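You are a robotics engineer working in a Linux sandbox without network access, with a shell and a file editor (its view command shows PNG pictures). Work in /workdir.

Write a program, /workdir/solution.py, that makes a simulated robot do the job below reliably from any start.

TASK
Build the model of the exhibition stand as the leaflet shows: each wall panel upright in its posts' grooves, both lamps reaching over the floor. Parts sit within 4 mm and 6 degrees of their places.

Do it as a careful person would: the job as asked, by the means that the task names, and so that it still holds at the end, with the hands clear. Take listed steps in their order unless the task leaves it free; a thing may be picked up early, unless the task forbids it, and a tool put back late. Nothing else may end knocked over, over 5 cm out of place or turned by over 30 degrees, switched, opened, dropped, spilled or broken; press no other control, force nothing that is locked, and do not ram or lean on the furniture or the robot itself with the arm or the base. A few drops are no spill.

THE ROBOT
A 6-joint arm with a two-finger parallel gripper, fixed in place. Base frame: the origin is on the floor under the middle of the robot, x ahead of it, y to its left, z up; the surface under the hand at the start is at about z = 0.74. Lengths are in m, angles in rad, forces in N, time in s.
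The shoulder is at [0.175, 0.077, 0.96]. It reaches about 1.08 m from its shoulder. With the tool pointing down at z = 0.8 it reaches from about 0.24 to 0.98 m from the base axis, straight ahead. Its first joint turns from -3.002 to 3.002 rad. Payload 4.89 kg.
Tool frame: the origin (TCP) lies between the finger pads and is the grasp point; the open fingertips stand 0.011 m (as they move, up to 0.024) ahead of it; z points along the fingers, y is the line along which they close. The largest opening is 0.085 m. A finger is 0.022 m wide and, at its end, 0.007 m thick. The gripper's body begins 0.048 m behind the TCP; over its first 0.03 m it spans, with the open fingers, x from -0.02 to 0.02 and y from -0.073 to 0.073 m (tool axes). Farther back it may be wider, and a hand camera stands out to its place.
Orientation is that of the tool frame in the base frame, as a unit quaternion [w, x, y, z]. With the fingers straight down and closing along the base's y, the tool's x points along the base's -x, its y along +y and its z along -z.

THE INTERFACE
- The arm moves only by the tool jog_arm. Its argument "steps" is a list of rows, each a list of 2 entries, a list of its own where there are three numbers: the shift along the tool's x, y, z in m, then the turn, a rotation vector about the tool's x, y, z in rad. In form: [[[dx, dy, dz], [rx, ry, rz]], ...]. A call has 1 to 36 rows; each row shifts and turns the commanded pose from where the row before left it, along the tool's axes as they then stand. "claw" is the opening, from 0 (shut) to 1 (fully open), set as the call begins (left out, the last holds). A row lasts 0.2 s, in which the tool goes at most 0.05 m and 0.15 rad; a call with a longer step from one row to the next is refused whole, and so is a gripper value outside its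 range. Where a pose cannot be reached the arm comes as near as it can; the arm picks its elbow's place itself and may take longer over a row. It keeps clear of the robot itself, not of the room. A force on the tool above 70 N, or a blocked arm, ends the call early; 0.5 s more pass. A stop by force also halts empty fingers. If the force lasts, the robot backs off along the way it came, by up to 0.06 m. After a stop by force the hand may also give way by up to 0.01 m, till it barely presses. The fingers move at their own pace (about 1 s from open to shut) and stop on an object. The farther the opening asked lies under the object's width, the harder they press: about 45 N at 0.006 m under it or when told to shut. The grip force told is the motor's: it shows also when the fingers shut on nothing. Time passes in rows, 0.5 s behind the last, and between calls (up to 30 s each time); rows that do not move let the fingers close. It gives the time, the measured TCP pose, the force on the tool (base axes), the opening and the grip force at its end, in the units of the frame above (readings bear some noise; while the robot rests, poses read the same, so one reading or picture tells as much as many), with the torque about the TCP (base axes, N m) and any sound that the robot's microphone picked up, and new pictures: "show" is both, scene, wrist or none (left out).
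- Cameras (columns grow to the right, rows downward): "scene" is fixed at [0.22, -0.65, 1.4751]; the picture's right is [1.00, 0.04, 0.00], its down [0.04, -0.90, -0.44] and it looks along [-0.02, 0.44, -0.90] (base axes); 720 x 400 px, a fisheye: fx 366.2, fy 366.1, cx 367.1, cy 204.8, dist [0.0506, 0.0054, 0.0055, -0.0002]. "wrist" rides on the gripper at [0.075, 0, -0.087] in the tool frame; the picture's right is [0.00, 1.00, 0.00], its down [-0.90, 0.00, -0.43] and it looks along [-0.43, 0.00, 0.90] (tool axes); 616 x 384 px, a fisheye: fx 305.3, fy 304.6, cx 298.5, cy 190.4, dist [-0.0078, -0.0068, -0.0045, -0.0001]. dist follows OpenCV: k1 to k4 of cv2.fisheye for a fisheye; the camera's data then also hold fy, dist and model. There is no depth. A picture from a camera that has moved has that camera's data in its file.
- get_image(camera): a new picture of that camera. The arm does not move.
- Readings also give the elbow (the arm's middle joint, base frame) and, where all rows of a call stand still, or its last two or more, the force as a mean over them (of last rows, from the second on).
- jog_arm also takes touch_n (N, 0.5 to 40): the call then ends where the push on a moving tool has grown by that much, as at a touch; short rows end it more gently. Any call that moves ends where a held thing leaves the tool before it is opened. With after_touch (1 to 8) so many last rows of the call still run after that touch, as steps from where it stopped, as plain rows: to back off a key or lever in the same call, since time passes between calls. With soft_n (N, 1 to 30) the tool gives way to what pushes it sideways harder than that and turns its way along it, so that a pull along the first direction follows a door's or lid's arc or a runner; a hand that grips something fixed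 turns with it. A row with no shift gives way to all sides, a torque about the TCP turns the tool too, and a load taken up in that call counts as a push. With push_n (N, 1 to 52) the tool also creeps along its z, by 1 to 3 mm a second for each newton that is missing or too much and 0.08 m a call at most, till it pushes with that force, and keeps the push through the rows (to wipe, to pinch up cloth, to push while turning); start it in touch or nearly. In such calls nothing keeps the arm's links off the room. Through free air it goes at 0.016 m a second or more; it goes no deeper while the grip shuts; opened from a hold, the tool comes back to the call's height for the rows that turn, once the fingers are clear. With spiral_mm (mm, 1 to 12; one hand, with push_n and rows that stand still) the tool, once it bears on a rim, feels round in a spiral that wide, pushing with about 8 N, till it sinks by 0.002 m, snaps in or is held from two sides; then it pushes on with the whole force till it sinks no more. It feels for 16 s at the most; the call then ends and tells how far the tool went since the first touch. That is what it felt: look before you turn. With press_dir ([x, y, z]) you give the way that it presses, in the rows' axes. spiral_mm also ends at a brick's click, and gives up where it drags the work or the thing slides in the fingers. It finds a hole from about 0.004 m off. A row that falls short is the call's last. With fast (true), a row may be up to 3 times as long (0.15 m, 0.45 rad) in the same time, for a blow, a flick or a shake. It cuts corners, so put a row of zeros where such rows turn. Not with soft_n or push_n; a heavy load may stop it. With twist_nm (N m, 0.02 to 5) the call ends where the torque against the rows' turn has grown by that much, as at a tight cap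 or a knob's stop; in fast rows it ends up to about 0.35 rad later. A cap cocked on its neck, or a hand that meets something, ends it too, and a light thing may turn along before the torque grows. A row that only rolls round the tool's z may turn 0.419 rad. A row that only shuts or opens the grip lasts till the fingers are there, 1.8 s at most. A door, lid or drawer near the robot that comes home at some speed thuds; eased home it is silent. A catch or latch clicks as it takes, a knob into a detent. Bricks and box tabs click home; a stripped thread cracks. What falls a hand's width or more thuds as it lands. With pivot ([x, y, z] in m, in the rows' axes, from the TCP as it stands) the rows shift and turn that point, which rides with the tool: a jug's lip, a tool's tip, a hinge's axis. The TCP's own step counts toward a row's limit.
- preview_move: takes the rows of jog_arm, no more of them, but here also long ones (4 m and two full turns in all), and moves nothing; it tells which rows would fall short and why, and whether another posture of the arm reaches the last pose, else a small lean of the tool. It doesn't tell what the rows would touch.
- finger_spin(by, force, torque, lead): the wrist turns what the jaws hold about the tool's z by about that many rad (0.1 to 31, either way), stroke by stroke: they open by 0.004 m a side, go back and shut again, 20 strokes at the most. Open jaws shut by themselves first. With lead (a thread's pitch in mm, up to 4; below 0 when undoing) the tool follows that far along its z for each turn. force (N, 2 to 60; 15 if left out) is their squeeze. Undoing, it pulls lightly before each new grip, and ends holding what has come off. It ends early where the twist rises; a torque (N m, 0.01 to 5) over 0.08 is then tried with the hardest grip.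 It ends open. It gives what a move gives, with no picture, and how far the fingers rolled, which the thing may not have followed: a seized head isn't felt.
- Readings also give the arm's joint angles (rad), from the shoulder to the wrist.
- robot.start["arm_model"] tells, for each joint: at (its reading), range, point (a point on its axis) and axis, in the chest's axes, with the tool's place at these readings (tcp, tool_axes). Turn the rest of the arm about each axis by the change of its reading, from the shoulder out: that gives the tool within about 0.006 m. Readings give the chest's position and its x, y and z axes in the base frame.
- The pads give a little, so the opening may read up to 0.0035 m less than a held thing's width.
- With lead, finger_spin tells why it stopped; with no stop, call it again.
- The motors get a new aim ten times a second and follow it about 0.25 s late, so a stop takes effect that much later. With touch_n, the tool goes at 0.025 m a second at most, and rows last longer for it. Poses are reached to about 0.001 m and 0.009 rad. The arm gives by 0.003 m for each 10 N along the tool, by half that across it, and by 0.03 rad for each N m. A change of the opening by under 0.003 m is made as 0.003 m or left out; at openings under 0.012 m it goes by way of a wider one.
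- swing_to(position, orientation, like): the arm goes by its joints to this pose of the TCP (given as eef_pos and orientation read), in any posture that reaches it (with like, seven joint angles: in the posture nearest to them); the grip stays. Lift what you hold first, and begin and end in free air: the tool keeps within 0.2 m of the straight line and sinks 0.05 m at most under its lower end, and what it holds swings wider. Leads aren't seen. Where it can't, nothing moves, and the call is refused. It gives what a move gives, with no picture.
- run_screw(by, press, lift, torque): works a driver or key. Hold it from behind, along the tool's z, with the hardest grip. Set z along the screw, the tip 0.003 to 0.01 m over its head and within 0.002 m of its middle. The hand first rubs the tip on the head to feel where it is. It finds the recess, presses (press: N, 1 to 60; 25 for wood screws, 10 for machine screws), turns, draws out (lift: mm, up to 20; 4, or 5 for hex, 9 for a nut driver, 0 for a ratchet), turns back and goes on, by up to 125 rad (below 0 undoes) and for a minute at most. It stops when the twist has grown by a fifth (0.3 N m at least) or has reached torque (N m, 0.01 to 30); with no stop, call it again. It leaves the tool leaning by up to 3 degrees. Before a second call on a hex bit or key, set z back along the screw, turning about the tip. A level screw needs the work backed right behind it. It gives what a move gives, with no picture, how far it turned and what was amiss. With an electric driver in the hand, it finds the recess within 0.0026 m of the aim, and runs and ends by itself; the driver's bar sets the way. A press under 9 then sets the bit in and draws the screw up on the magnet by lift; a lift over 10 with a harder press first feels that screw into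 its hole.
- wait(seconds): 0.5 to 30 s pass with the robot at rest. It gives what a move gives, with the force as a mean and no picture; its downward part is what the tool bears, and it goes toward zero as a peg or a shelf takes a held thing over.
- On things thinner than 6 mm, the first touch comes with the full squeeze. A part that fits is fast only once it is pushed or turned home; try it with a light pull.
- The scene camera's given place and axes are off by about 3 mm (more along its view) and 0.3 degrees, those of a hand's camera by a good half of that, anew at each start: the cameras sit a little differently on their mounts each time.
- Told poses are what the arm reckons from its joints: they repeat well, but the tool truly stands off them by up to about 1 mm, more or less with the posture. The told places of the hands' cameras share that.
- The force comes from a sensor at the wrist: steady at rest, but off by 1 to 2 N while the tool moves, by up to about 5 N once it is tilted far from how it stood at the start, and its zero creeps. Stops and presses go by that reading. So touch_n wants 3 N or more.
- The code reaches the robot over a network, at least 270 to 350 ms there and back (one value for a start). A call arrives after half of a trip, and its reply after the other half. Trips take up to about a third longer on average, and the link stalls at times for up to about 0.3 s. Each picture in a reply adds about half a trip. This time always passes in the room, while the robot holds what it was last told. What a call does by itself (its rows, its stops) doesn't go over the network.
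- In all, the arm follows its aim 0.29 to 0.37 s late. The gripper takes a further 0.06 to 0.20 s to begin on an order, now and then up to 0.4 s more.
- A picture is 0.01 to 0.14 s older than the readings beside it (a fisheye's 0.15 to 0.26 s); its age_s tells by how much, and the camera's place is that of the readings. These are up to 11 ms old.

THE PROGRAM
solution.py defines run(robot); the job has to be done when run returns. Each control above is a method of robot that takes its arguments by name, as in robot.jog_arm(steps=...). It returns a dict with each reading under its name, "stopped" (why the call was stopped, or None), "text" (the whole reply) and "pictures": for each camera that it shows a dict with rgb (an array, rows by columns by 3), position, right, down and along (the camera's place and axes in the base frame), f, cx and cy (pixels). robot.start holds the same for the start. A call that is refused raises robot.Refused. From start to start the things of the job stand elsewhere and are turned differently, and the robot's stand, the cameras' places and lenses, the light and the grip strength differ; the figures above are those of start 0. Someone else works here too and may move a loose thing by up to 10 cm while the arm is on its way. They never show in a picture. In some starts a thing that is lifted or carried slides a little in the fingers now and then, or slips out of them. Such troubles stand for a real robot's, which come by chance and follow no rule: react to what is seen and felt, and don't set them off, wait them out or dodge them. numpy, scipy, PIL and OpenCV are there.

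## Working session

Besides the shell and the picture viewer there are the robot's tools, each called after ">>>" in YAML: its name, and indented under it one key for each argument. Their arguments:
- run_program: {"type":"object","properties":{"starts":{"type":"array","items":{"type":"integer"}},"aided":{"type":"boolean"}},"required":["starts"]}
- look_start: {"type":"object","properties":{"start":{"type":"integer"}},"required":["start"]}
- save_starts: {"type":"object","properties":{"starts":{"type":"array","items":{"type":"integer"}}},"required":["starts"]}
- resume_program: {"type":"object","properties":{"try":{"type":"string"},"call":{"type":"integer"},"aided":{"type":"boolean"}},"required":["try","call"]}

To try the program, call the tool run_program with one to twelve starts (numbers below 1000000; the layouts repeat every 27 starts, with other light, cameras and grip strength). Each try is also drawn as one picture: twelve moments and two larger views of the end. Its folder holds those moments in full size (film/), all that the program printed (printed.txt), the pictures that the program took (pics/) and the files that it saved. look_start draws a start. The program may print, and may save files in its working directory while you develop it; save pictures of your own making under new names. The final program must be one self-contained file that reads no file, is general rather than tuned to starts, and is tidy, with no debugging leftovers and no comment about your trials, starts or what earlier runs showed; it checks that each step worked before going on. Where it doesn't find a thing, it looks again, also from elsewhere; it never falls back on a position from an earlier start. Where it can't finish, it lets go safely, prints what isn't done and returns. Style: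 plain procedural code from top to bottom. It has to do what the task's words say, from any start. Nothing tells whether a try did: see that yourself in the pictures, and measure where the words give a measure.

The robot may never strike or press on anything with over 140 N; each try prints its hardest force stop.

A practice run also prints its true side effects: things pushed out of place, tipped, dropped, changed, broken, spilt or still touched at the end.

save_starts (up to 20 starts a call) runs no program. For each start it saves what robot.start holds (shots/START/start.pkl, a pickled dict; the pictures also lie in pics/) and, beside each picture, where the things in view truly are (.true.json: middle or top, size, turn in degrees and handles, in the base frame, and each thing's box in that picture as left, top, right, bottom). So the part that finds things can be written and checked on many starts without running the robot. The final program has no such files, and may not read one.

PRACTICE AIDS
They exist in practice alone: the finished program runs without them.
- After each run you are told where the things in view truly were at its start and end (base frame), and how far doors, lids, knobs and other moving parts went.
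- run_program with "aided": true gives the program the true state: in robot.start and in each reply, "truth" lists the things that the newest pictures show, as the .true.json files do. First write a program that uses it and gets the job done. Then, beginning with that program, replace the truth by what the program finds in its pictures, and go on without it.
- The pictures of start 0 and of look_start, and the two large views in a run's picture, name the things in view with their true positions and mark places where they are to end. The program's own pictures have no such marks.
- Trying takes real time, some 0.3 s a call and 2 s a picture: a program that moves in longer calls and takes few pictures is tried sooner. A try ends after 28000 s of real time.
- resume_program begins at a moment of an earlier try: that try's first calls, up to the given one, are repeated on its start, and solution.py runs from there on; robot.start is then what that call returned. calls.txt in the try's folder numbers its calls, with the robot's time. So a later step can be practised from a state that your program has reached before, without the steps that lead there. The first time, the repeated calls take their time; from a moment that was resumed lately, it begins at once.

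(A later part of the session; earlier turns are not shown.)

View /workdir/dev/m.png

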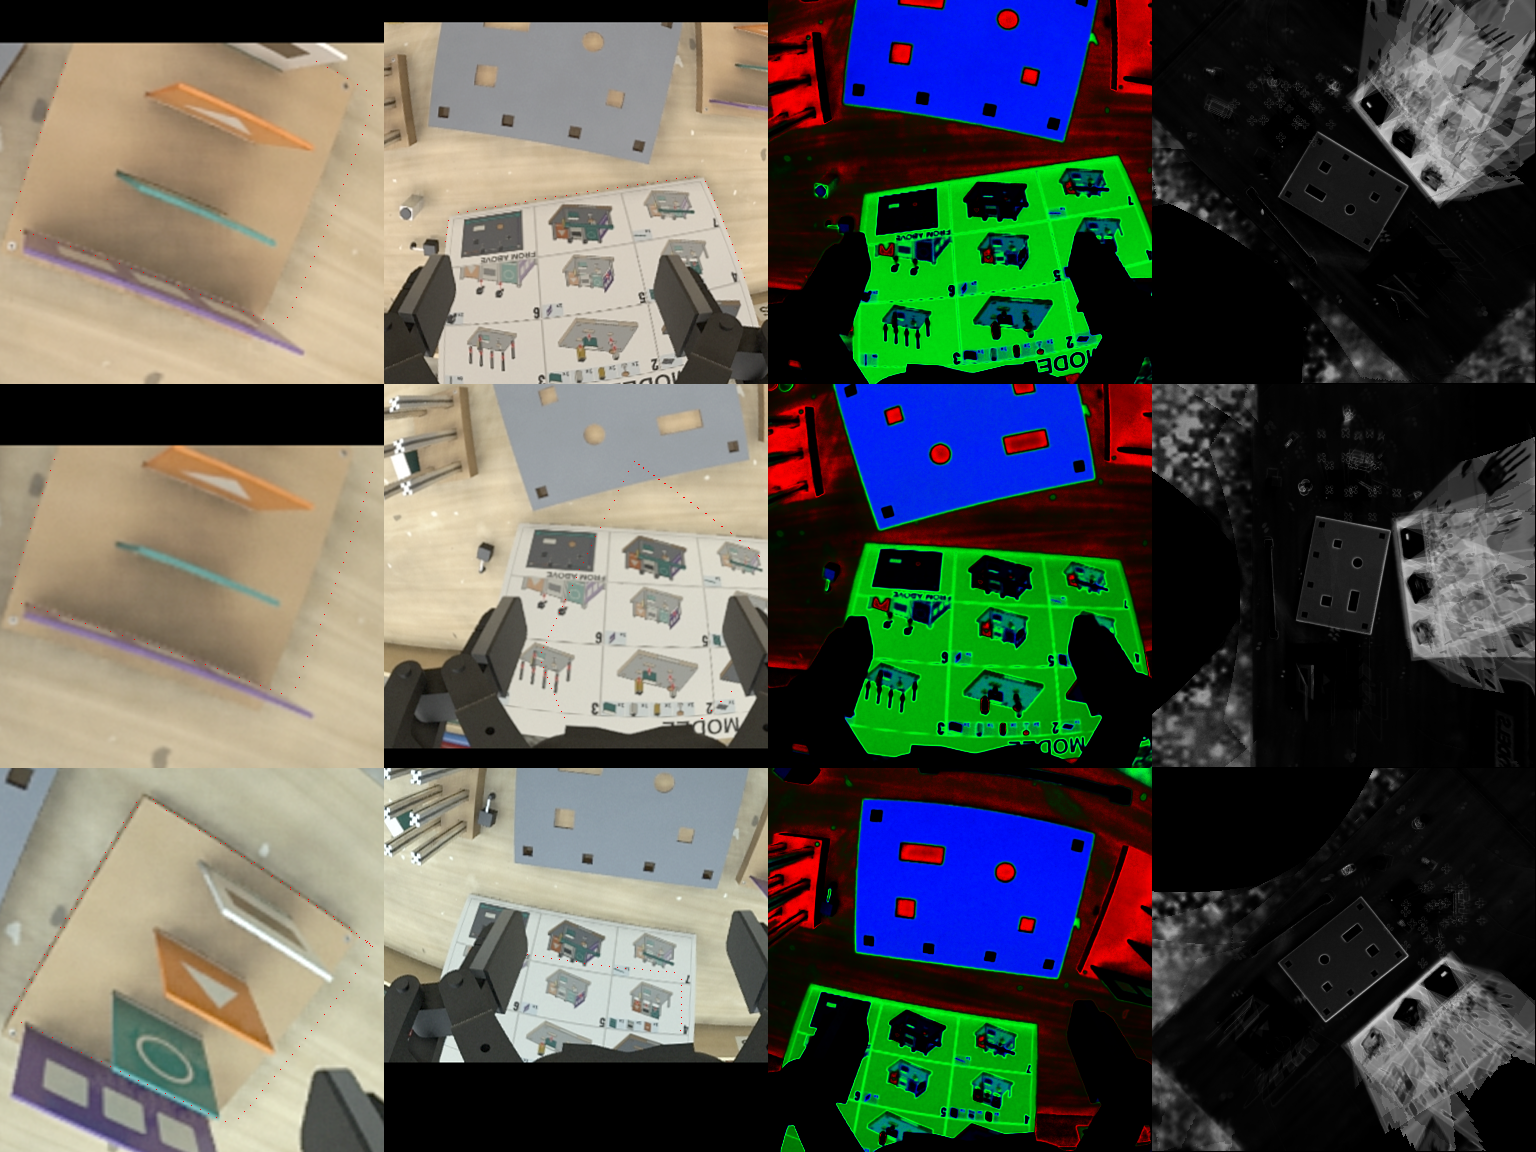

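```bash
cd /workdir; ls; ls dev dev/src; wc -l dev/src/*.py; cat dev/build.py; cat dev/src/10_geometry.py dev/src/20_parts.py dev/src/30_camera.py
```

```text
dev
pics
runs
shots
solution.py
start0
dev:
base.py
build.py
cal0.npy
cam.py
cols.pkl
dbg.py
dims.py
fit0.py
kin.py
lay.py
m.png
m2.png
src
t1.py
t2.py
t3.py
t4.py
t5.py
t6.py
t7.py
t8.py
t9.py
x_cal.py
x_survey.py

dev/src:
10_geometry.py
20_parts.py
30_camera.py
40_fit.py
45_search.py
50_arm.py
60_moves.py
  151 dev/src/10_geometry.py
   65 dev/src/20_parts.py
   37 dev/src/30_camera.py
   97 dev/src/40_fit.py
  139 dev/src/45_search.py
  140 dev/src/50_arm.py
   94 dev/src/60_moves.py
  723 total
#!/usr/bin/env python3
"""build.py [extra.py ...]: concatenates src/*.py (and dev extras) into solution.py"""
import glob,sys
parts=sorted(glob.glob('/workdir/dev/src/*.py'))+sys.argv[1:]
open('/workdir/solution.py','w').write(''.join(open(f).read() for f in parts))
"""Builds the model of the exhibition stand in the order of its leaflet.

Every part is found in pictures of the wrist camera by fitting its shape to the
edges and colours there.  Grasps and ways are planned on a model of the arm.
A held part is measured again over its place, felt into it, let go only once it
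is seated, and then looked at.  Lengths are in metres unless a name says mm.
"""
import functools
import itertools
from types import SimpleNamespace

import cv2
import numpy as np
from scipy.spatial import ConvexHull
from scipy.spatial.transform import Rotation

MM = 0.001
DEG = np.pi / 180
X, Y, Z = np.eye(3)


# ---------------------------------------------------------------- poses

def unit(v):
    return np.asarray(v, float) / np.linalg.norm(v, axis=-1, keepdims=True)


def pose(place=(0, 0, 0), axes=np.eye(3)):
    T = np.eye(4)
    T[:3, :3], T[:3, 3] = axes, place
    return T


def turn(vector):
    return pose(axes=cv2.Rodrigues(np.array(vector, float))[0])


def turn_vector(T):
    return Rotation.from_matrix(T[:3, :3]).as_rotvec()


def inverse(T):
    return pose(-T[:3, :3].T @ T[:3, 3], T[:3, :3].T)


def carry(T, points):
    return np.asarray(points) @ T[:3, :3].T + T[:3, 3]


def moved(T, shift):
    return pose(shift) @ T


def turned_about(point, vector):
    return pose(point) @ turn(vector) @ pose(-np.asarray(point, float))


def flat_pose(x, y, z, yaw):
    return pose((x, y, z)) @ turn(Z * yaw)


def yaw_of(T):
    return np.arctan2(T[1, 0], T[0, 0])


def between(A, B, share):
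    axes = A[:3, :3] @ turn(share * turn_vector(inverse(A) @ B))[:3, :3]
    return pose(A[:3, 3] + share * (B[:3, 3] - A[:3, 3]), axes)


def apart(A, B):
    """Distance and angle between two poses."""
    return np.linalg.norm(A[:3, 3] - B[:3, 3]), np.linalg.norm(turn_vector(inverse(A) @ B))


# ---------------------------------------------------------------- shapes

def solid(corners_mm, colour):
    """A convex solid: its corners, the planes of its faces and its edges."""
    corners = np.array(corners_mm, float) * MM
    hull = ConvexHull(corners)
    planes, face = np.unique(hull.equations.round(6) + 0.0, axis=0, return_inverse=True)
    edges = []
    for a, (triangle, others) in enumerate(zip(hull.simplices, hull.neighbors)):
        for k, b in enumerate(others):
            if face[a] < face[b]:
                edges.append((*np.delete(triangle, k), face[a], face[b]))
    return {"corners": corners, "planes": planes, "edges": edges, "colour": colour,
            "triangles": list(zip(hull.simplices, face))}


def box(xs, ys, zs, colour=None):
    return solid(list(itertools.product(xs, ys, zs)), colour)


def block(width, depth, zs, colour=None, at=(0, 0)):
    return box((at[0] - width / 2, at[0] + width / 2), (at[1] - depth / 2, at[1] + depth / 2), zs, colour)


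def ring(diameter, z, at=(0, 0), count=20):
    angles = np.arange(count) * 2 * np.pi / count
    return [(at[0] + diameter / 2 * np.cos(a), at[1] + diameter / 2 * np.sin(a), z) for a in angles]


def disc(diameter, zs, colour, at=(0, 0)):
    return solid(ring(diameter, zs[0], at) + ring(diameter, zs[1], at), colour)


def shape(solids, spacing=2.0 * MM):
    """Solids with points along their edges and on their faces, to compare with pictures."""
    edge_rows, face_rows, colours = [], [], []
    chance = np.random.default_rng(0)
    for body in solids:
        corners, planes = body["corners"], body["planes"]
        for i, j, a, b in body["edges"]:
            length = np.linalg.norm(corners[j] - corners[i])
            count = int(np.clip(length / spacing, 2, 14 + length / (6 * spacing))) if length > 0.3 * MM else 0
            for share in (np.arange(count) + 1) / (count + 1):
                edge_rows.append([corners[i] + share * (corners[j] - corners[i]),
                                  (corners[j] - corners[i]) / length, planes[a, :3], planes[b, :3]])
        for triangle, face in body["triangles"]:
            a, b, c = corners[triangle]
            area = np.linalg.norm(np.cross(b - a, c - a)) / 2
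            for mix in chance.dirichlet((1, 1, 1), chance.poisson(area / (1.5 * spacing) ** 2)):
                face_rows.append([mix @ corners[triangle], planes[face, :3]])
                colours.append(body["colour"])
    edges, faces = np.array(edge_rows), np.array(face_rows)
    bare = ~inside(solids, faces[:, 0] + 0.01 * MM * faces[:, 1]) & np.not_equal(colours, None)
    order = chance.permutation(np.flatnonzero(bare))
    corners = np.vstack([body["corners"] for body in solids])
    return {"solids": solids, "edges": edges, "faces": faces[order], "colours": np.array(colours)[order],
            "low": corners.min(0), "high": corners.max(0), "corners": corners}


def inside(solids, points):
    return np.any([(points @ body["planes"][:, :3].T + body["planes"][:, 3] < 0).all(1) for body in solids], axis=0)


def distances_to(solids, eye, directions, skin=0.1 * MM):
    """How far each ray from the eye goes until it meets one of the solids."""
    nearest = np.full(len(directions), np.inf)
    for body in solids:
        offset = body["corners"].mean(0) - eye
        radius = np.linalg.norm(body["corners"] - eye - offset, axis=1).max()
        aimed = np.flatnonzero((directions @ offset) ** 2 > offset @ offset - radius ** 2)
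        height = body["planes"] @ np.r_[eye, 1] + skin
        slope = directions[aimed] @ body["planes"][:, :3].T + 1e-12
        enter = np.where(slope < 0, -height / slope, 0).max(1)
        leave = np.where(slope > 0, -height / slope, np.inf).min(1)
        nearest[aimed] = np.minimum(nearest[aimed], np.where((enter < leave) & (leave > 0), enter, np.inf))
    return nearest


# ---------------------------------------------------------------- the kit
# Shapes are in mm, with the origin in the middle of the underside.

POST_HOLES = [(-138, 92), (-46, 92), (46, 92), (138, 92), (-138, -92), (138, -92)]
POST_RACK_HOLES = [(x, y) for y in (-50, 0, 50) for x in (-25, 25)]
PANEL_RACK_SLOTS = [-90, -30, 30, 90]
FLOOR_TOP = 28


def floor_solids():
    skin = (FLOOR_TOP - 0.04, FLOOR_TOP)
    mark = (FLOOR_TOP, FLOOR_TOP + 0.04)
    pockets = [block(22.6, 22.6, mark, "board", (-90, 35)), block(28.6, 28.6, mark, "board", (85, 35)),
               disc(28.4, mark, "board", (-45, -35)), block(60.6, 25.6, mark, "board", (70, -45))]
    holes = [block(16, 16, mark, "hole", at) for at in POST_HOLES]
    return [block(320, 230, (0, skin[0])), block(320, 230, skin, "slate")] + pockets + holes


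def post_solids():
    levels = ((0, 7.4, 2.5), (4, 7.7, 2.2), (150, 7.7, 2.2), (154, 7.4, 2.5))
    bars = [solid([(sx * x, sy * y, z) for z, outer, inner in levels
                   for x in (inner, outer) for y in (inner, outer)], "metal")
            for sx in (-1, 1) for sy in (-1, 1)]
    return bars + [block(7.2, 7.2, (0, 154), "metal")]


def panel_solids(width, colour):
    return [block(width, 3, (0, 120), colour)]


def lamp_solids():
    return [block(22.3, 22.3, (0, 22), "black"),
            box((-1.5, 1.5), (-32, -11.15), (18.5, 21), "metal"),
            solid(ring(11.8, 8.5, (0, -35), 12) + ring(6.8, 20.5, (0, -35), 12), "black")]


def beam_solids():
    caps = [block(22.3, 22.3, (0, 22), "teal", (x, 0)) for x in (-138, 138)]
    return caps + [block(253.7, 9.8, (0, 22), "teal")]


def leaflet_solids():
    return [solid([(x, y + back, z) for x in (-210.5, 210.5) for y, z in ((0, 4), (150, 265)) for back in (0, 1)],
                  "paper")]


SHAPES = {
    "floor": shape(floor_solids(), 4 * MM),
    "leaflet": shape(leaflet_solids(), 6 * MM),
    "post rack": shape([block(90, 140, (0, 30), "board")], 4 * MM),
    "panel rack": shape([block(200, 220, (0, 22), "board")], 4 * MM),
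    "table": shape([disc(28.2, (0, 7.3), "white"), disc(7.7, (7.3, 50), "white"), disc(34, (50, 58), "cork")]),
    "tower": shape([block(27.6, 27.6, (0, 70.5), "yellow"), block(27.6, 27.6, (70.5, 76), "black")]),
    "plinth": shape([block(21.7, 21.7, (0, 48), "white"), disc(20, (48, 51), "black")]),
    "counter": shape([block(59.6, 24.4, (0, 50), "green"), block(64.4, 28.2, (50, 53), "white")]),
    "post": shape(post_solids()),
    "teal panel": shape(panel_solids(83, "green")),
    "white panel": shape(panel_solids(83, "white")),
    "orange panel": shape(panel_solids(83, "orange")),
    "purple panel": shape(panel_solids(175, "purple")),
    "lamp": shape(lamp_solids(), 1.5 * MM),
    "beam": shape(beam_solids()),
}


# ---------------------------------------------------------------- the camera

def camera_pose(picture):
    axes = np.array([picture["right"], picture["down"], picture["along"]]).T
    return pose(picture["position"], Rotation.from_matrix(axes).as_matrix())


def to_pixels(view, local):
    """Fisheye projection of points given in the camera's axes."""
    off_axis = np.hypot(local[..., 0], local[..., 1]) + 1e-12
    angle = np.minimum(np.arctan2(off_axis, local[..., 2]), 1.45)
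    bent = angle * np.polyval(view["lens"], angle * angle)
    return view["centre"] + view["focal"] * local[..., :2] * (bent / off_axis)[..., None]


def project(view, points):
    return to_pixels(view, carry(inverse(view["eye"]), points))


def rays(view, pixels):
    flat = (np.asarray(pixels, float) - view["centre"]) / view["focal"]
    bent = np.linalg.norm(flat, axis=-1) + 1e-12
    angle = bent
    for _ in range(6):
        angle = bent / np.polyval(view["lens"], np.minimum(angle, 1.45) ** 2)
    local = np.concatenate([flat * (np.sin(angle) / bent)[..., None], np.cos(angle)[..., None]], axis=-1)
    return local @ view["eye"][:3, :3].T


def sample(image, pixels, how=cv2.INTER_LINEAR):
    """The image's values at an array of pixels; zero outside the image."""
    flat = np.reshape(pixels, (-1, 2)).astype(np.float32)
    padded = np.resize(flat, (len(flat) // 512 + 1, 512, 2))
    values = cv2.remap(image, padded, None, how).reshape(-1, *image.shape[2:])
    return values[:len(flat)].reshape(*np.shape(pixels)[:-1], *image.shape[2:])
```

```bash
cd /workdir; cat dev/src/40_fit.py dev/src/45_search.py
```

```text
# ---------------------------------------------------------------- fitting shapes to edges

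def slopes(view):
    """The picture's colour gradients along its columns and rows."""
    if "slopes" not in view:
        smooth = cv2.GaussianBlur(view["rgb"].astype(np.float32), (0, 0), 0.7)
        view["slopes"] = [cv2.Sobel(smooth, -1, dx, 1 - dx, scale=1 / 8) for dx in (1, 0)]
    return view["slopes"]


def in_picture(view, pixels, border=6):
    size = np.array(view["rgb"].shape[1::-1])
    off_axis = np.linalg.norm((pixels - view["centre"]) / view["focal"], axis=-1)
    return ((pixels > border) & (pixels < size - 1 - border)).all(-1) & (off_axis < 0.98)


def first_hits(view, directions, others):
    """Distances along rays from the camera to the fingers or to other things, given as (solids, pose)."""
    nearest = np.full(len(directions), np.inf)
    for solids, T in [(finger_solids(view["opening"]), view["tool"]), *others]:
        eye = carry(inverse(T), view["eye"][:3, 3])
        nearest = np.minimum(nearest, distances_to(solids, eye, directions @ T[:3, :3]))
    return nearest


def visible_edges(view, form, T, others):
    """The rows of the shape's edges that this view should show."""
    edges = form["edges"]
    sight = carry(inverse(T), view["eye"][:3, 3]) - edges[:, 0]
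    facing = np.einsum("nk,njk->nj", unit(sight), edges[:, 2:]) > 0
    rounded = (edges[:, 2] * edges[:, 3]).sum(1) > 0.8
    across = np.abs((unit(sight) * edges[:, 1]).sum(1)) < 0.985
    edges = edges[np.where(rounded, facing[:, 0] ^ facing[:, 1], facing.any(1)) & across]
    edges = edges[in_picture(view, project(view, carry(T, edges[:, 0])))]
    sight = carry(T, edges[:, 0]) - view["eye"][:3, 3]
    hits = first_hits(view, unit(sight), [(form["solids"], T), *others])
    return edges[hits > np.linalg.norm(sight, axis=1)]


def edge_offsets(view, edges, T, reach):
    """For edge points: their places, how many pixels a shift moves them across the edge,
    how many pixels off the picture's edge lies, and how strong that is."""
    points, tangents = carry(T, edges[:, 0]), edges[:, 1] @ T[:3, :3].T
    outward = unit(np.cross(points - view["eye"][:3, 3], tangents))
    pixels, ahead, aside = project(view, np.array([points, points + 1e-5 * tangents, points + 1e-5 * outward]))
    normals = unit(ahead - pixels)[:, ::-1] * (1, -1)
    leverage = outward * (((aside - pixels) * normals).sum(1) / 1e-5)[:, None]
    steps = np.arange(-reach - 0.5, reach + 0.6, 0.5)
    probes = pixels[:, None] + steps[:, None] * normals[:, None]
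    slope = sum(sample(image, probes, cv2.INTER_CUBIC) * normals[:, None, k, None]
                for k, image in enumerate(slopes(view)))
    strength = np.linalg.norm(slope, axis=2)
    before, here, after = strength[:, :-2], strength[:, 1:-1], strength[:, 2:]
    merit = np.where((here >= before) & (here > after), np.sqrt(here), 0) * np.exp(-(steps[1:-1] / reach) ** 2)
    best = np.arange(len(edges)), merit.argmax(1)
    bend = np.minimum(before[best] - 2 * here[best] + after[best], -1e-6)
    offsets = steps[1:-1][best[1]] + np.clip(0.25 * (before[best] - after[best]) / bend, -0.25, 0.25)
    return points, leverage, offsets, np.where(merit[best] > 0, here[best], 0)


def twist_rows(points, leverage, frame):
    """How the offsets change with a small shift and turn in this frame."""
    return np.c_[leverage @ frame[:3, :3], np.cross(points - frame[:3, 3], leverage) @ frame[:3, :3]]


def twisted(frame, twist):
    return frame @ pose(twist[:3]) @ turn(twist[3:]) @ inverse(frame)


def robust_step(rows, offsets, strength, spread, so_far, reach):
    """A least squares step that heeds the prior spread and disregards stray edges."""
    trust = np.clip((strength - 2) / 6, 0, 1) / 0.6 ** 2
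    step = np.zeros(len(spread))
    for scale in np.geomspace(reach / 2, max(reach / 6, 0.35), 6):
        weights = trust / (1 + ((offsets - rows @ step) / scale) ** 2) ** 1.5
        normal = rows.T @ (rows * weights[:, None]) + np.diag(spread ** -2.0)
        step = np.linalg.solve(normal, rows.T @ (weights * offsets) - so_far / spread ** 2)
    return step, np.linalg.inv(normal)


def fit(views, form, T, spread, others=(), frame=None, reaches=(4, 2.5, 1.5)):
    """Moves a shape onto its edges in the views.  The spread tells how far it may shift (mm) and turn
    (degrees) in the frame.  Gives the pose, the share of its edges that agree, and their number."""
    frame = pose(T[:3, 3]) if frame is None else frame
    spread = np.multiply(spread, [MM] * 3 + [DEG] * 3) + 1e-6
    twist, first = np.zeros(6), T
    for reach in reaches:
        found = [edge_offsets(view, visible_edges(view, form, T, others), T, reach) for view in views]
        points, leverage, offsets, strength = map(np.concatenate, zip(*found))
        rows = twist_rows(points, leverage, moved(frame, frame[:3, :3] @ twist[:3]))
        step, _ = robust_step(rows, offsets, strength, spread, twist, reach)
        twist += step
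        T = twisted(frame, twist) @ first
    agree = (np.abs(offsets - rows @ step) < 0.7) & (strength > 4)
    return T, agree.sum() / (len(agree) + 5), agree.sum()


# ---------------------------------------------------------------- searching by colour

# How each material looks from above, and how much darker it is on a side.
PALETTE = {"slate": (115, 123, 130), "board": (152, 129, 95), "black": (82, 84, 83), "metal": (232, 232, 225),
           "white": (232, 234, 231), "cork": (200, 170, 129), "yellow": (225, 192, 66), "green": (76, 130, 121),
           "teal": (82, 157, 151), "orange": (215, 130, 68), "purple": (125, 98, 165), "paper": (165, 165, 155),
           "hole": (52, 46, 38)}
SHADE = np.array([0.6, 0.565, 0.49])
BENCH = (187, 172, 138)


def tones(rgb):
    """Brightness and two hues, as logarithms."""
    red, green, blue = np.moveaxis(np.log(np.asarray(rgb, np.float32) + 15), -1, 0)
    return np.stack([(red + green + blue) / 3, red - green, blue - green], axis=-1)


def bench_gain(rgb):
    """The white balance that gives the bench, which is the largest bright area, its usual hue."""
    pixels = rgb.reshape(-1, 3).astype(float)
    low, high = np.percentile(pixels.sum(1), (75, 95))
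    gain = BENCH / np.median(pixels[(pixels.sum(1) >= low) & (pixels.sum(1) <= high)], axis=0)
    return gain / gain.mean()


def likeness(view, colour, from_above):
    """A picture of how well each pixel matches a material, from 0 to 1."""
    if "tones" not in view:
        view["tones"] = tones(cv2.GaussianBlur(view["rgb"], (0, 0), 0.6) * view["gain"])
    wanted = tones(np.multiply(PALETTE[colour], 1 if from_above else SHADE))
    leeway = 0.04 + 0.2 * np.abs(wanted - tones(BENCH))
    leeway[0] = 0.2 if from_above else 0.33
    return np.exp(-0.5 * (((view["tones"] - wanted) / leeway) ** 2).sum(-1)).astype(np.float32)


def colour_match(views, form, T, others):
    """How well the visible faces have their colours, each material counting alike."""
    faces, colours = form["faces"][:400], form["colours"][:400]
    points, normals = carry(T, faces[:, 0]), faces[:, 1] @ T[:3, :3].T
    kinds = np.char.add(colours.astype(str), np.where(normals[:, 2] > 0.4, " top", " side"))
    scores = {kind: [] for kind in kinds}
    for view in views:
        sight, pixels = points - view["eye"][:3, 3], project(view, points)
        shown = in_picture(view, pixels) & ((unit(sight) * normals).sum(1) < -0.25)
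        shown &= first_hits(view, unit(sight), [(form["solids"], T), *others]) > np.linalg.norm(sight, axis=1)
        patch = {"rgb": sample(view["rgb"], pixels)[None], "gain": view["gain"]}
        patch["tones"] = tones(patch["rgb"] * view["gain"])
        for kind in set(kinds[shown]):
            match = likeness(patch, kind.split()[0], kind.endswith("top"))[0]
            scores[kind] += match[shown & (kinds == kind)].tolist()
    weights = np.sqrt([len(values) for values in scores.values()])
    return weights @ [np.mean(values or 0) for values in scores.values()] / (weights.sum() + 1)


def depth_map(view, others):
    """Distances to the fingers and to known things, for every second pixel."""
    rows, columns = view["rgb"].shape[:2]
    pixels = np.stack(np.meshgrid(np.arange(0, columns, 2), np.arange(0, rows, 2)), axis=-1)
    depth = first_hits(view, rays(view, pixels).reshape(-1, 3), others).reshape(pixels.shape[:2])
    depth[~in_picture(view, pixels)] = 0
    return cv2.erode(np.minimum(depth, 9).astype(np.float32), np.ones((2, 2)))


def colour_layer(views, depths, grid, colour):
    """How well the views agree that a material lies face up at each point of a grid."""
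    total, count = 0, 0.6
    for view, depth in zip(views, depths):
        pixels = project(view, grid)
        distance = np.linalg.norm(grid - view["eye"][:3, 3], axis=-1)
        weight = (sample(depth, pixels / 2, cv2.INTER_NEAREST) > distance - 4 * MM) * np.minimum(0.45 / distance, 1.5)
        total, count = total + weight * sample(likeness(view, colour, True), pixels), count + weight
    return (total / count).astype(np.float32)


def square_grid(centre, cell, cells):
    ticks = np.arange(-cells, cells + 1) * cell
    return np.stack(np.meshgrid(centre[0] + ticks, centre[1] + ticks, centre[2]), axis=-1)[:, :, 0]


def stencils(form, rest, cell, cells):
    """The shape from straight above: for each material and height, a filter that answers to its outline."""
    eye = carry(inverse(rest), Z * 100)
    directions = unit(carry(inverse(rest), square_grid((0, 0, 0), cell / 2, 2 * cells).reshape(-1, 3)) - eye)
    heights = np.array([100 - distances_to([body], eye, directions, 0) for body in form["solids"]])
    colours = np.array([body["colour"] or "" for body in form["solids"]])[heights.argmax(0)]
    heights = heights.max(0)
    levels = np.round((heights.max() - heights) / max(heights.max() / 6, 4 * MM))
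    covered = (heights > -1) & (colours != "")
    for colour, level in sorted(set(zip(colours[covered], levels[covered]))):
        mask = covered & (colours == colour) & (levels == level)
        whole, part = (cv2.pyrDown(m.reshape(4 * cells + 1, -1).astype(np.float32))
                       for m in (covered & (colours == colour) & (np.abs(levels - level) < 1.5), mask))
        outline = (whole - 0.85 * cv2.GaussianBlur(whole, (0, 0), 2.5)) * np.clip(
            cv2.GaussianBlur(part, (0, 0), 2.5) / (cv2.GaussianBlur(whole, (0, 0), 2.5) + 1e-4), 0, 1)
        yield colour, heights[mask].mean(), outline / (outline[outline > 0].sum() + 1) ** 0.6


def likely_poses(views, depths, form, rest, centre, radius, count):
    """Places and turns, within a square round the centre, where the shape's upper faces match the views."""
    corners = carry(rest, form["corners"])
    cell = np.clip(np.ptp(corners, axis=0)[:2].min() / 9, 2.5 * MM, 6 * MM)
    reach = np.linalg.norm(corners[:, :2], axis=1).max()
    rim, inner = int(reach / cell) + 6, int(radius / cell)
    layers = [(colour_layer(views, depths, square_grid(centre + Z * height, cell, inner + rim), colour), stencil)
              for colour, height, stencil in stencils(form, rest, cell, rim)]
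    best, best_yaw = np.full((2, 2 * inner + 1, 2 * inner + 1), -9, np.float32)
    for yaw in np.linspace(0, 360, int(3 * reach / cell) + 8, endpoint=False):
        spin = cv2.getRotationMatrix2D((rim, rim), -yaw, 1)
        score = sum(cv2.matchTemplate(layer, cv2.warpAffine(stencil, spin, stencil.shape), cv2.TM_CCORR)
                    for layer, stencil in layers)
        best_yaw[score > best] = yaw * DEG
        best = np.maximum(best, score)
    rows, columns = np.nonzero((best == cv2.dilate(best, np.ones((7, 7)))) & (best > 0.25 * best.max()))
    order = np.argsort(-best[rows, columns])[:count]
    return [flat_pose(centre[0] + (x - inner) * cell, centre[1] + (y - inner) * cell, centre[2], best_yaw[y, x]) @ rest
            for y, x in zip(rows[order], columns[order])]


def judge(views, form, T, spread, others, reaches=(4, 2.5, 1.5)):
    """Fits a shape and rates the outcome by its edges and colours."""
    T, agreement, _ = fit(views, form, T, spread, others, reaches=reaches)
    return agreement * np.sqrt(colour_match(views, form, T, others)), T


def search(views, depths, form, rest, centre, radius, others, count=1):
    """The best poses of a shape that rests on the level of the centre, with their ratings."""
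    size = np.ptp(carry(rest, form["corners"]), axis=0)
    guesses = likely_poses(views, depths, form, rest, centre, radius, 12 + count)
    guesses[count:] = sorted(guesses[count:], key=lambda T: -colour_match(views, form, T, others))
    quarters = (0, 1, 2, 3) if max(size[:2]) < 0.06 else (0, 2)
    found = []
    for guess in guesses[:2 + count]:
        turned = [turned_about(guess[:3, 3], Z * k * np.pi / 2) @ guess for k in quarters]
        rating, T = max((judge(views, form, T, (8, 8, 1, 0.1, 0.1, 20), others, (6, 4, 2.5, 1.5)) for T in turned),
                        key=lambda pair: pair[0])
        found.append((rating, T))
    return sorted(found, key=lambda pair: -pair[0])
```

```bash
cd /workdir; cat dev/src/50_arm.py dev/src/60_moves.py; cat dev/x_cal.py dev/x_survey.py
```

```text
# ---------------------------------------------------------------- the arm's geometry

FULL_OPENING = 0.085


def arm_sizes(start):
    model = start["arm_model"]
    points = np.array(model["point"])[[0, 1, 3, 4, 5, 6]]
    across = np.array(model["axis"][1])
    flat = points - np.outer((points - points[0]) @ across, across)
    return {"foot": points[0] + np.round(start["chest position"], 3),
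            "upper": np.linalg.norm(flat[2] - flat[1]), "fore": np.linalg.norm(flat[3] - flat[2]),
            "side": (points[4] - points[0]) @ across, "wrist": np.linalg.norm(flat[5] - flat[4] + (
                np.array(model["tool_axes"][2]) * ((flat[4] - flat[5]) @ model["tool_axes"][2]))),
            "hand": (np.array(model["tcp"]) - points[4]) @ model["tool_axes"][2],
            "range": np.array(model["range"])[[0, 1, 3, 4, 5, 6]]}


def turns(axis, angles):
    return Rotation.from_rotvec(np.outer(angles, axis)).as_matrix()


def joints_for(arm, tools):
    """Joint angles (elbow up) for tool poses, and how much reach is left; below 0 there is none."""
    tools = np.reshape(tools, (-1, 4, 4))
    wrist = tools[:, :3, 3] - arm["hand"] * tools[:, :3, 2] - arm["foot"]
    radius = np.maximum(np.hypot(wrist[:, 0], wrist[:, 1]), arm["side"] + MM)
    swing = np.arctan2(wrist[:, 1], wrist[:, 0]) - np.arcsin(arm["side"] / radius)
    axes = turns(Z, -swing) @ tools[:, :3, :3]
    lean = np.arcsin(np.clip(-axes[:, 1, 2], -1, 1))
    pitch = np.arctan2(-axes[:, 0, 2], -axes[:, 2, 2])
    rest = turns(X, lean) @ turns(Y, -pitch) @ axes
    roll = np.arctan2(rest[:, 1, 0], -rest[:, 0, 0])
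    out = np.sqrt(radius ** 2 - arm["side"] ** 2) - arm["wrist"] * np.cos(pitch)
    up = wrist[:, 2] + arm["wrist"] * np.sin(pitch)
    span, upper, fore = np.hypot(out, up), arm["upper"], arm["fore"]
    elbow = np.arccos(np.clip((span ** 2 - upper ** 2 - fore ** 2) / (2 * upper * fore), -1, 1))
    shoulder = np.arctan2(out, up) - np.arctan2(fore * np.sin(elbow), upper + fore * np.cos(elbow))
    joints = np.c_[swing, shoulder, elbow, shoulder + elbow - pitch, lean + np.pi / 2, roll]
    inside = ((joints > arm["range"][:, 0] + 0.1) & (joints < arm["range"][:, 1] - 0.1)).all(1)
    usable = inside & (np.abs(lean) < 68 * DEG) & (elbow < 2.6)
    return joints, np.where(usable, upper + fore - span - 3 * MM, -1.0)


def arm_frames(arm, joints):
    """Poses of the upper arm, the forearm, the wrist and the tool at these joint angles."""
    joints = np.reshape(joints, (-1, 6))
    frames = np.tile(np.eye(4), (4, len(joints), 1, 1))
    plane = turns(Z, joints[:, 0])
    pitches = np.cumsum(joints[:, 1:4] * (1, 1, -1), axis=1)
    for k in range(3):
        frames[k, :, :3, :3] = plane @ turns(Y, pitches[:, k])
    frames[3, :, :3, :3] = (frames[2, :, :3, :3] @ turns(X, np.pi / 2 - joints[:, 4])
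                            @ np.diag([-1.0, 1.0, -1.0]) @ turns(Z, joints[:, 5]))
    frames[0, :, :3, 3] = arm["foot"]
    frames[1, :, :3, 3] = frames[0, :, :3, 3] + arm["upper"] * frames[0, :, :3, 2]
    frames[2, :, :3, 3] = frames[1, :, :3, 3] + arm["fore"] * frames[1, :, :3, 2]
    frames[3, :, :3, 3] = (frames[2, :, :3, 3] + frames[2, :, :3, :3] @ (arm["wrist"], arm["side"], 0)
                           + arm["hand"] * frames[3, :, :3, 2])
    return frames


def bounds(low, high, T=np.eye(4)):
    """A box as its middle's pose and its half sizes."""
    low, high = np.asarray(low, float), np.asarray(high, float)
    return T @ pose((low + high) / 2), (high - low) / 2


def fingertip_ahead(opening):
    """The fingers swing forward as they shut."""
    link = 0.05715
    return 0.011 + 0.93 * (np.sqrt(link ** 2 - (opening / 2 - 0.0049) ** 2) - 0.043)


def finger_limits(opening):
    """Boxes round the pads, the fingers and their links, in the tool frame."""
    half, tip = opening / 2, fingertip_ahead(opening)
    limits = []
    for side in (-1, 1):
        for x, width, back, front in ((0.011, 0.008, 0.040, 0.0), (0.0115, 0.016, 0.050, 0.013),
                                      (0.0195, 0.034, 0.075, 0.036)):
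            ys = sorted((side * half, side * (half + width)))
            limits.append(((-x, ys[0], tip - back), (x, ys[1], tip - front)))
    return limits


@functools.lru_cache(maxsize=None)
def finger_solids(opening):
    """What of the hand hides things from its camera."""
    limits = finger_limits(opening) + [((-0.02, -0.075, -0.1), (0.02, 0.075, -0.052))]
    return [box(*np.transpose([low, high]) / MM + (-0.5, 0.5)) for low, high in limits]


def hand_boxes(opening):
    """The fingers, the gripper's body and the camera, in the tool frame."""
    limits = [((-0.040, -0.045, -0.300), (0.040, 0.045, -0.075)),
              ((0.035, -0.023, -0.130), (0.100, 0.023, -0.078)),
              ((-0.020, -0.066 - opening / 10, -0.100), (0.020, 0.066 + opening / 10, -0.048))]
    return [bounds(low, high) for low, high in limits + finger_limits(opening)]


LINK_BOXES = [(0, bounds((-0.055, 0.075, -0.06), (0.055, 0.20, 0.485))),
              (1, bounds((-0.045, -0.04, -0.06), (0.045, 0.055, 0.392))),
              (2, bounds((-0.04, -0.06, -0.04), (0.04, 0.175, 0.04))),
              (2, bounds((-0.06, 0.094, -0.04), (0.14, 0.174, 0.04)))]


def gaps(frames, halves, obstacles):
    """For each of many boxes, a lower bound of its distance from the obstacles, up to 0.05 m."""
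    nearest = np.full(len(frames), 0.05)
    others = np.array([T for T, _ in obstacles])
    other_halves = np.array([half for _, half in obstacles])
    local = np.einsum("mji,nmj->nmi", others[:, :3, :3], frames[:, None, :3, 3] - others[None, :, :3, 3])
    rough = np.linalg.norm(np.maximum(np.abs(local) - other_halves, 0), axis=2)
    n, m = np.nonzero(rough - np.linalg.norm(halves, axis=1)[:, None] < 0.05)
    A, B = frames[n, :3, :3].transpose(0, 2, 1), others[m, :3, :3].transpose(0, 2, 1)
    crossed = np.cross(A[:, :, None], B[:, None, :]).reshape(-1, 9, 3)
    lengths = np.linalg.norm(crossed, axis=2, keepdims=True)
    axes = np.concatenate([A, B, np.where(lengths > 1e-3, crossed / (lengths + 1e-12), A[:, :1])], axis=1)
    spread = (np.abs(axes @ A.transpose(0, 2, 1)) @ halves[n, :, None]
              + np.abs(axes @ B.transpose(0, 2, 1)) @ other_halves[m, :, None])
    offset = np.abs(axes @ (frames[n, :3, 3] - others[m, :3, 3])[:, :, None])
    np.minimum.at(nearest, n, (offset - spread).max(axis=(1, 2)))
    return nearest


def clearance(arm, joints, tool_boxes, obstacles):
    """The room left between the obstacles and the arm with its tool's boxes, at each set of joint angles."""
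    frames = arm_frames(arm, joints)
    boxes = LINK_BOXES + [(3, b) for b in tool_boxes]
    placed = np.concatenate([frames[link] @ T for link, (T, _) in boxes])
    halves = np.repeat([half for _, (_, half) in boxes], frames.shape[1], axis=0)
    return gaps(placed, halves, obstacles).reshape(len(boxes), -1).min(0)


def upright_tool(place, heading, tilt=0.0):
    """Fingers down, with the camera looking along the heading; a tilt turns the fingers that way too."""
    return flat_pose(*place, heading) @ turn(Y * (np.pi - tilt))


# ---------------------------------------------------------------- moving

class Trouble(Exception):
    """A step that did not work out."""


def take_reply(job, reply):
    job.reply = reply
    w, x, y, z = reply["orientation"]
    job.tool = pose(reply["eef_pos"], Rotation.from_quat([x, y, z, w]).as_matrix())
    job.width = reply["grip_width"]


def jog(job, poses, **options):
    """Runs through the poses, one row each, and keeps track of where the arm is aimed."""
    for first in range(0, len(poses), 36):
        stations = [job.aim] + list(poses[first:first + 36])
        steps = [inverse(A) @ B for A, B in zip(stations, stations[1:])]
        rows = [[step[:3, 3].round(7).tolist(), turn_vector(step).round(7).tolist()] for step in steps]
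        now = {key: value for key, value in options.items() if key != "show" or first + 36 >= len(poses)}
        take_reply(job, job.robot.jog_arm(steps=rows, **now))
        job.aim = stations[-1]
        distance, angle = apart(job.tool, job.aim)
        if job.reply["stopped"] or distance > 8 * MM or angle > 0.06:
            fine = [between(A, B, share) for A, B in zip(stations, stations[1:]) for share in np.linspace(0, 1, 26)]
            job.aim = min(fine, key=lambda T: np.dot(apart(T, job.tool), (1, 0.05)))
            return False
    return True


def settle_aim(job):
    """In free air the arm stands within a millimetre and half a degree of its aim."""
    shift = job.tool[:3, 3] - job.aim[:3, 3]
    twist = turn_vector(job.tool @ inverse(job.aim))
    job.aim = pose(job.aim[:3, 3] + shift - np.clip(shift, -0.9 * MM, 0.9 * MM),
                   turn(twist - np.clip(twist, -0.007, 0.007))[:3, :3] @ job.aim[:3, :3])


def line(A, B, step=0.04):
    distance, angle = apart(A, B)
    count = int(max(distance / step, angle / (3.3 * step))) + 1
    return [between(A, B, (k + 1) / count) for k in range(count)]


def arc(arm, A, B, step=0.04):
    """Poses from A to B, evenly in the joints."""
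    ends = joints_for(arm, [A, B])[0]
    count = 1
    while True:
        poses = arm_frames(arm, np.linspace(*ends, count + 1))[3]
        sizes = np.array([apart(P, Q) for P, Q in zip(poses, poses[1:])]) / (step, 3.3 * step)
        if sizes.max() <= 1.1:
            return list(poses[1:-1]) + [B]
        count = int(count * sizes.max()) + 1


def glide(job, poses, **options):
    """A move through free air, which has to arrive."""
    arrived = jog(job, poses, **options)
    settle_aim(job)
    if not arrived:
        raise Trouble("the arm did not arrive: " + (job.reply["stopped"] or "it fell short"))


def snap(job, poses=(), **options):
    """Takes a picture with the wrist camera, after a move if one is given."""
    last = poses[-1] if len(poses) else job.aim
    glide(job, list(poses) + [last] * 4, show="wrist", **options)
    picture = job.reply["pictures"]["wrist"]
    job.tool = camera_pose(picture) @ inverse(job.told_mount)
    return {"rgb": picture["rgb"], "tool": job.tool, "eye": job.tool @ job.mount, "opening": job.width,
            "focal": np.array([picture["f"], picture["fy"]]), "centre": np.array([picture["cx"], picture["cy"]]),
            "lens": np.r_[picture["dist"][::-1], 1.0], "gain": job.gain}


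def polar(job, radius, bearing, z):
    return np.r_[job.arm["foot"][:2] + radius * np.array([np.cos(bearing), np.sin(bearing)]), z]


def bearing_of(job, point):
    """The distance and the direction of a point from the arm's first axis."""
    x, y = point[:2] - job.arm["foot"][:2]
    return np.hypot(x, y), np.arctan2(y, x)


def begin(robot):
    job = SimpleNamespace(robot=robot, arm=arm_sizes(robot.start), gain=np.ones(3))
    take_reply(job, robot.start)
    job.tool[:3, :3] = Rotation.from_matrix(np.transpose(robot.start["arm_model"]["tool_axes"])).as_matrix()
    job.aim = job.tool
    job.mount = job.told_mount = inverse(job.tool) @ camera_pose(robot.start["pictures"]["wrist"])
    return job

import pickle
def run(robot):
    job = begin(robot)
    truth = {}
    def note():
        for t in job.reply.get('truth') or []: truth.setdefault(t['name'], {})[tuple(t['centre'])] = t
    note()
    views = []
    def look(T):
        try:
            views.append(snap(job, arc(job.arm, job.aim, T), claw=1)); note()
            views.append(snap(job, [job.aim]*3))
        except Trouble as e:
            print(e, job.reply['text'][:600])
    r0, b0 = bearing_of(job, job.tool[:3, 3])
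    glide(job, line(job.aim, moved(job.aim, Z * (1.15 - job.aim[2, 3]))))
    look(upright_tool(polar(job, 0.5, b0, 1.2), b0, 0.1))
    c = np.array(list(truth['model floor'])[0]); r, b = bearing_of(job, c)
    for d in (-0.33, 0, 0.33):
        a = b + d / r
        look(upright_tool(polar(job, r - 0.17, a, 1.15), a))
    for h, tilt, back in ((0, 0, 0.05), (0, 0.45, 0.12), (1.57, 0, 0.04), (1.57, -0.5, -0.12), (-1.57, 0, 0.04), (-1.57, -0.5, -0.12), (2.7, 0, 0.04)):
        p = c - back * np.array([np.cos(b + h), np.sin(b + h), 0]); p[2] = 0.97
        look(upright_tool(p, b + h, tilt))
    pickle.dump((views, truth, job.arm, job.mount), open('cal.pkl', 'wb'))

import pickle
def run(robot):
    job = begin(robot)
    truth = {}
    def note():
        for t in job.reply.get('truth') or []: truth.setdefault(t['name'], {})[tuple(t['centre'])] = t
    note()
    views = []
    def look(T):
        try:
            views.append(snap(job, arc(job.arm, job.aim, T), claw=1)); note()
        except Trouble as e:
            print(e, job.reply['text'][:600])
    r0, b0 = bearing_of(job, job.tool[:3, 3])
    glide(job, line(job.aim, moved(job.aim, Z * (1.15 - job.aim[2, 3]))))
    look(upright_tool(polar(job, 0.5, b0, 1.2), b0, 0.1))
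    for k in (1, -1):
        if 'model floor' not in truth: look(upright_tool(polar(job, 0.5, b0 + k * 0.8, 1.2), b0 + k * 0.8, 0.1))
    r, b = bearing_of(job, np.array(list(truth['model floor'])[0]))
    far = np.clip(r + 0.07, 0.62, 0.79)
    for d in (-0.33, 0, 0.33):
        a = b + d / r
        look(upright_tool(polar(job, r - 0.17, a, 1.15), a))
    for d in (0.44, 0.22, 0, -0.22, -0.44):
        a = b + d / far
        look(upright_tool(polar(job, far, a, 1.09), a))
    pickle.dump((views, truth, job.arm, job.mount), open('survey.pkl', 'wb'))
    
```

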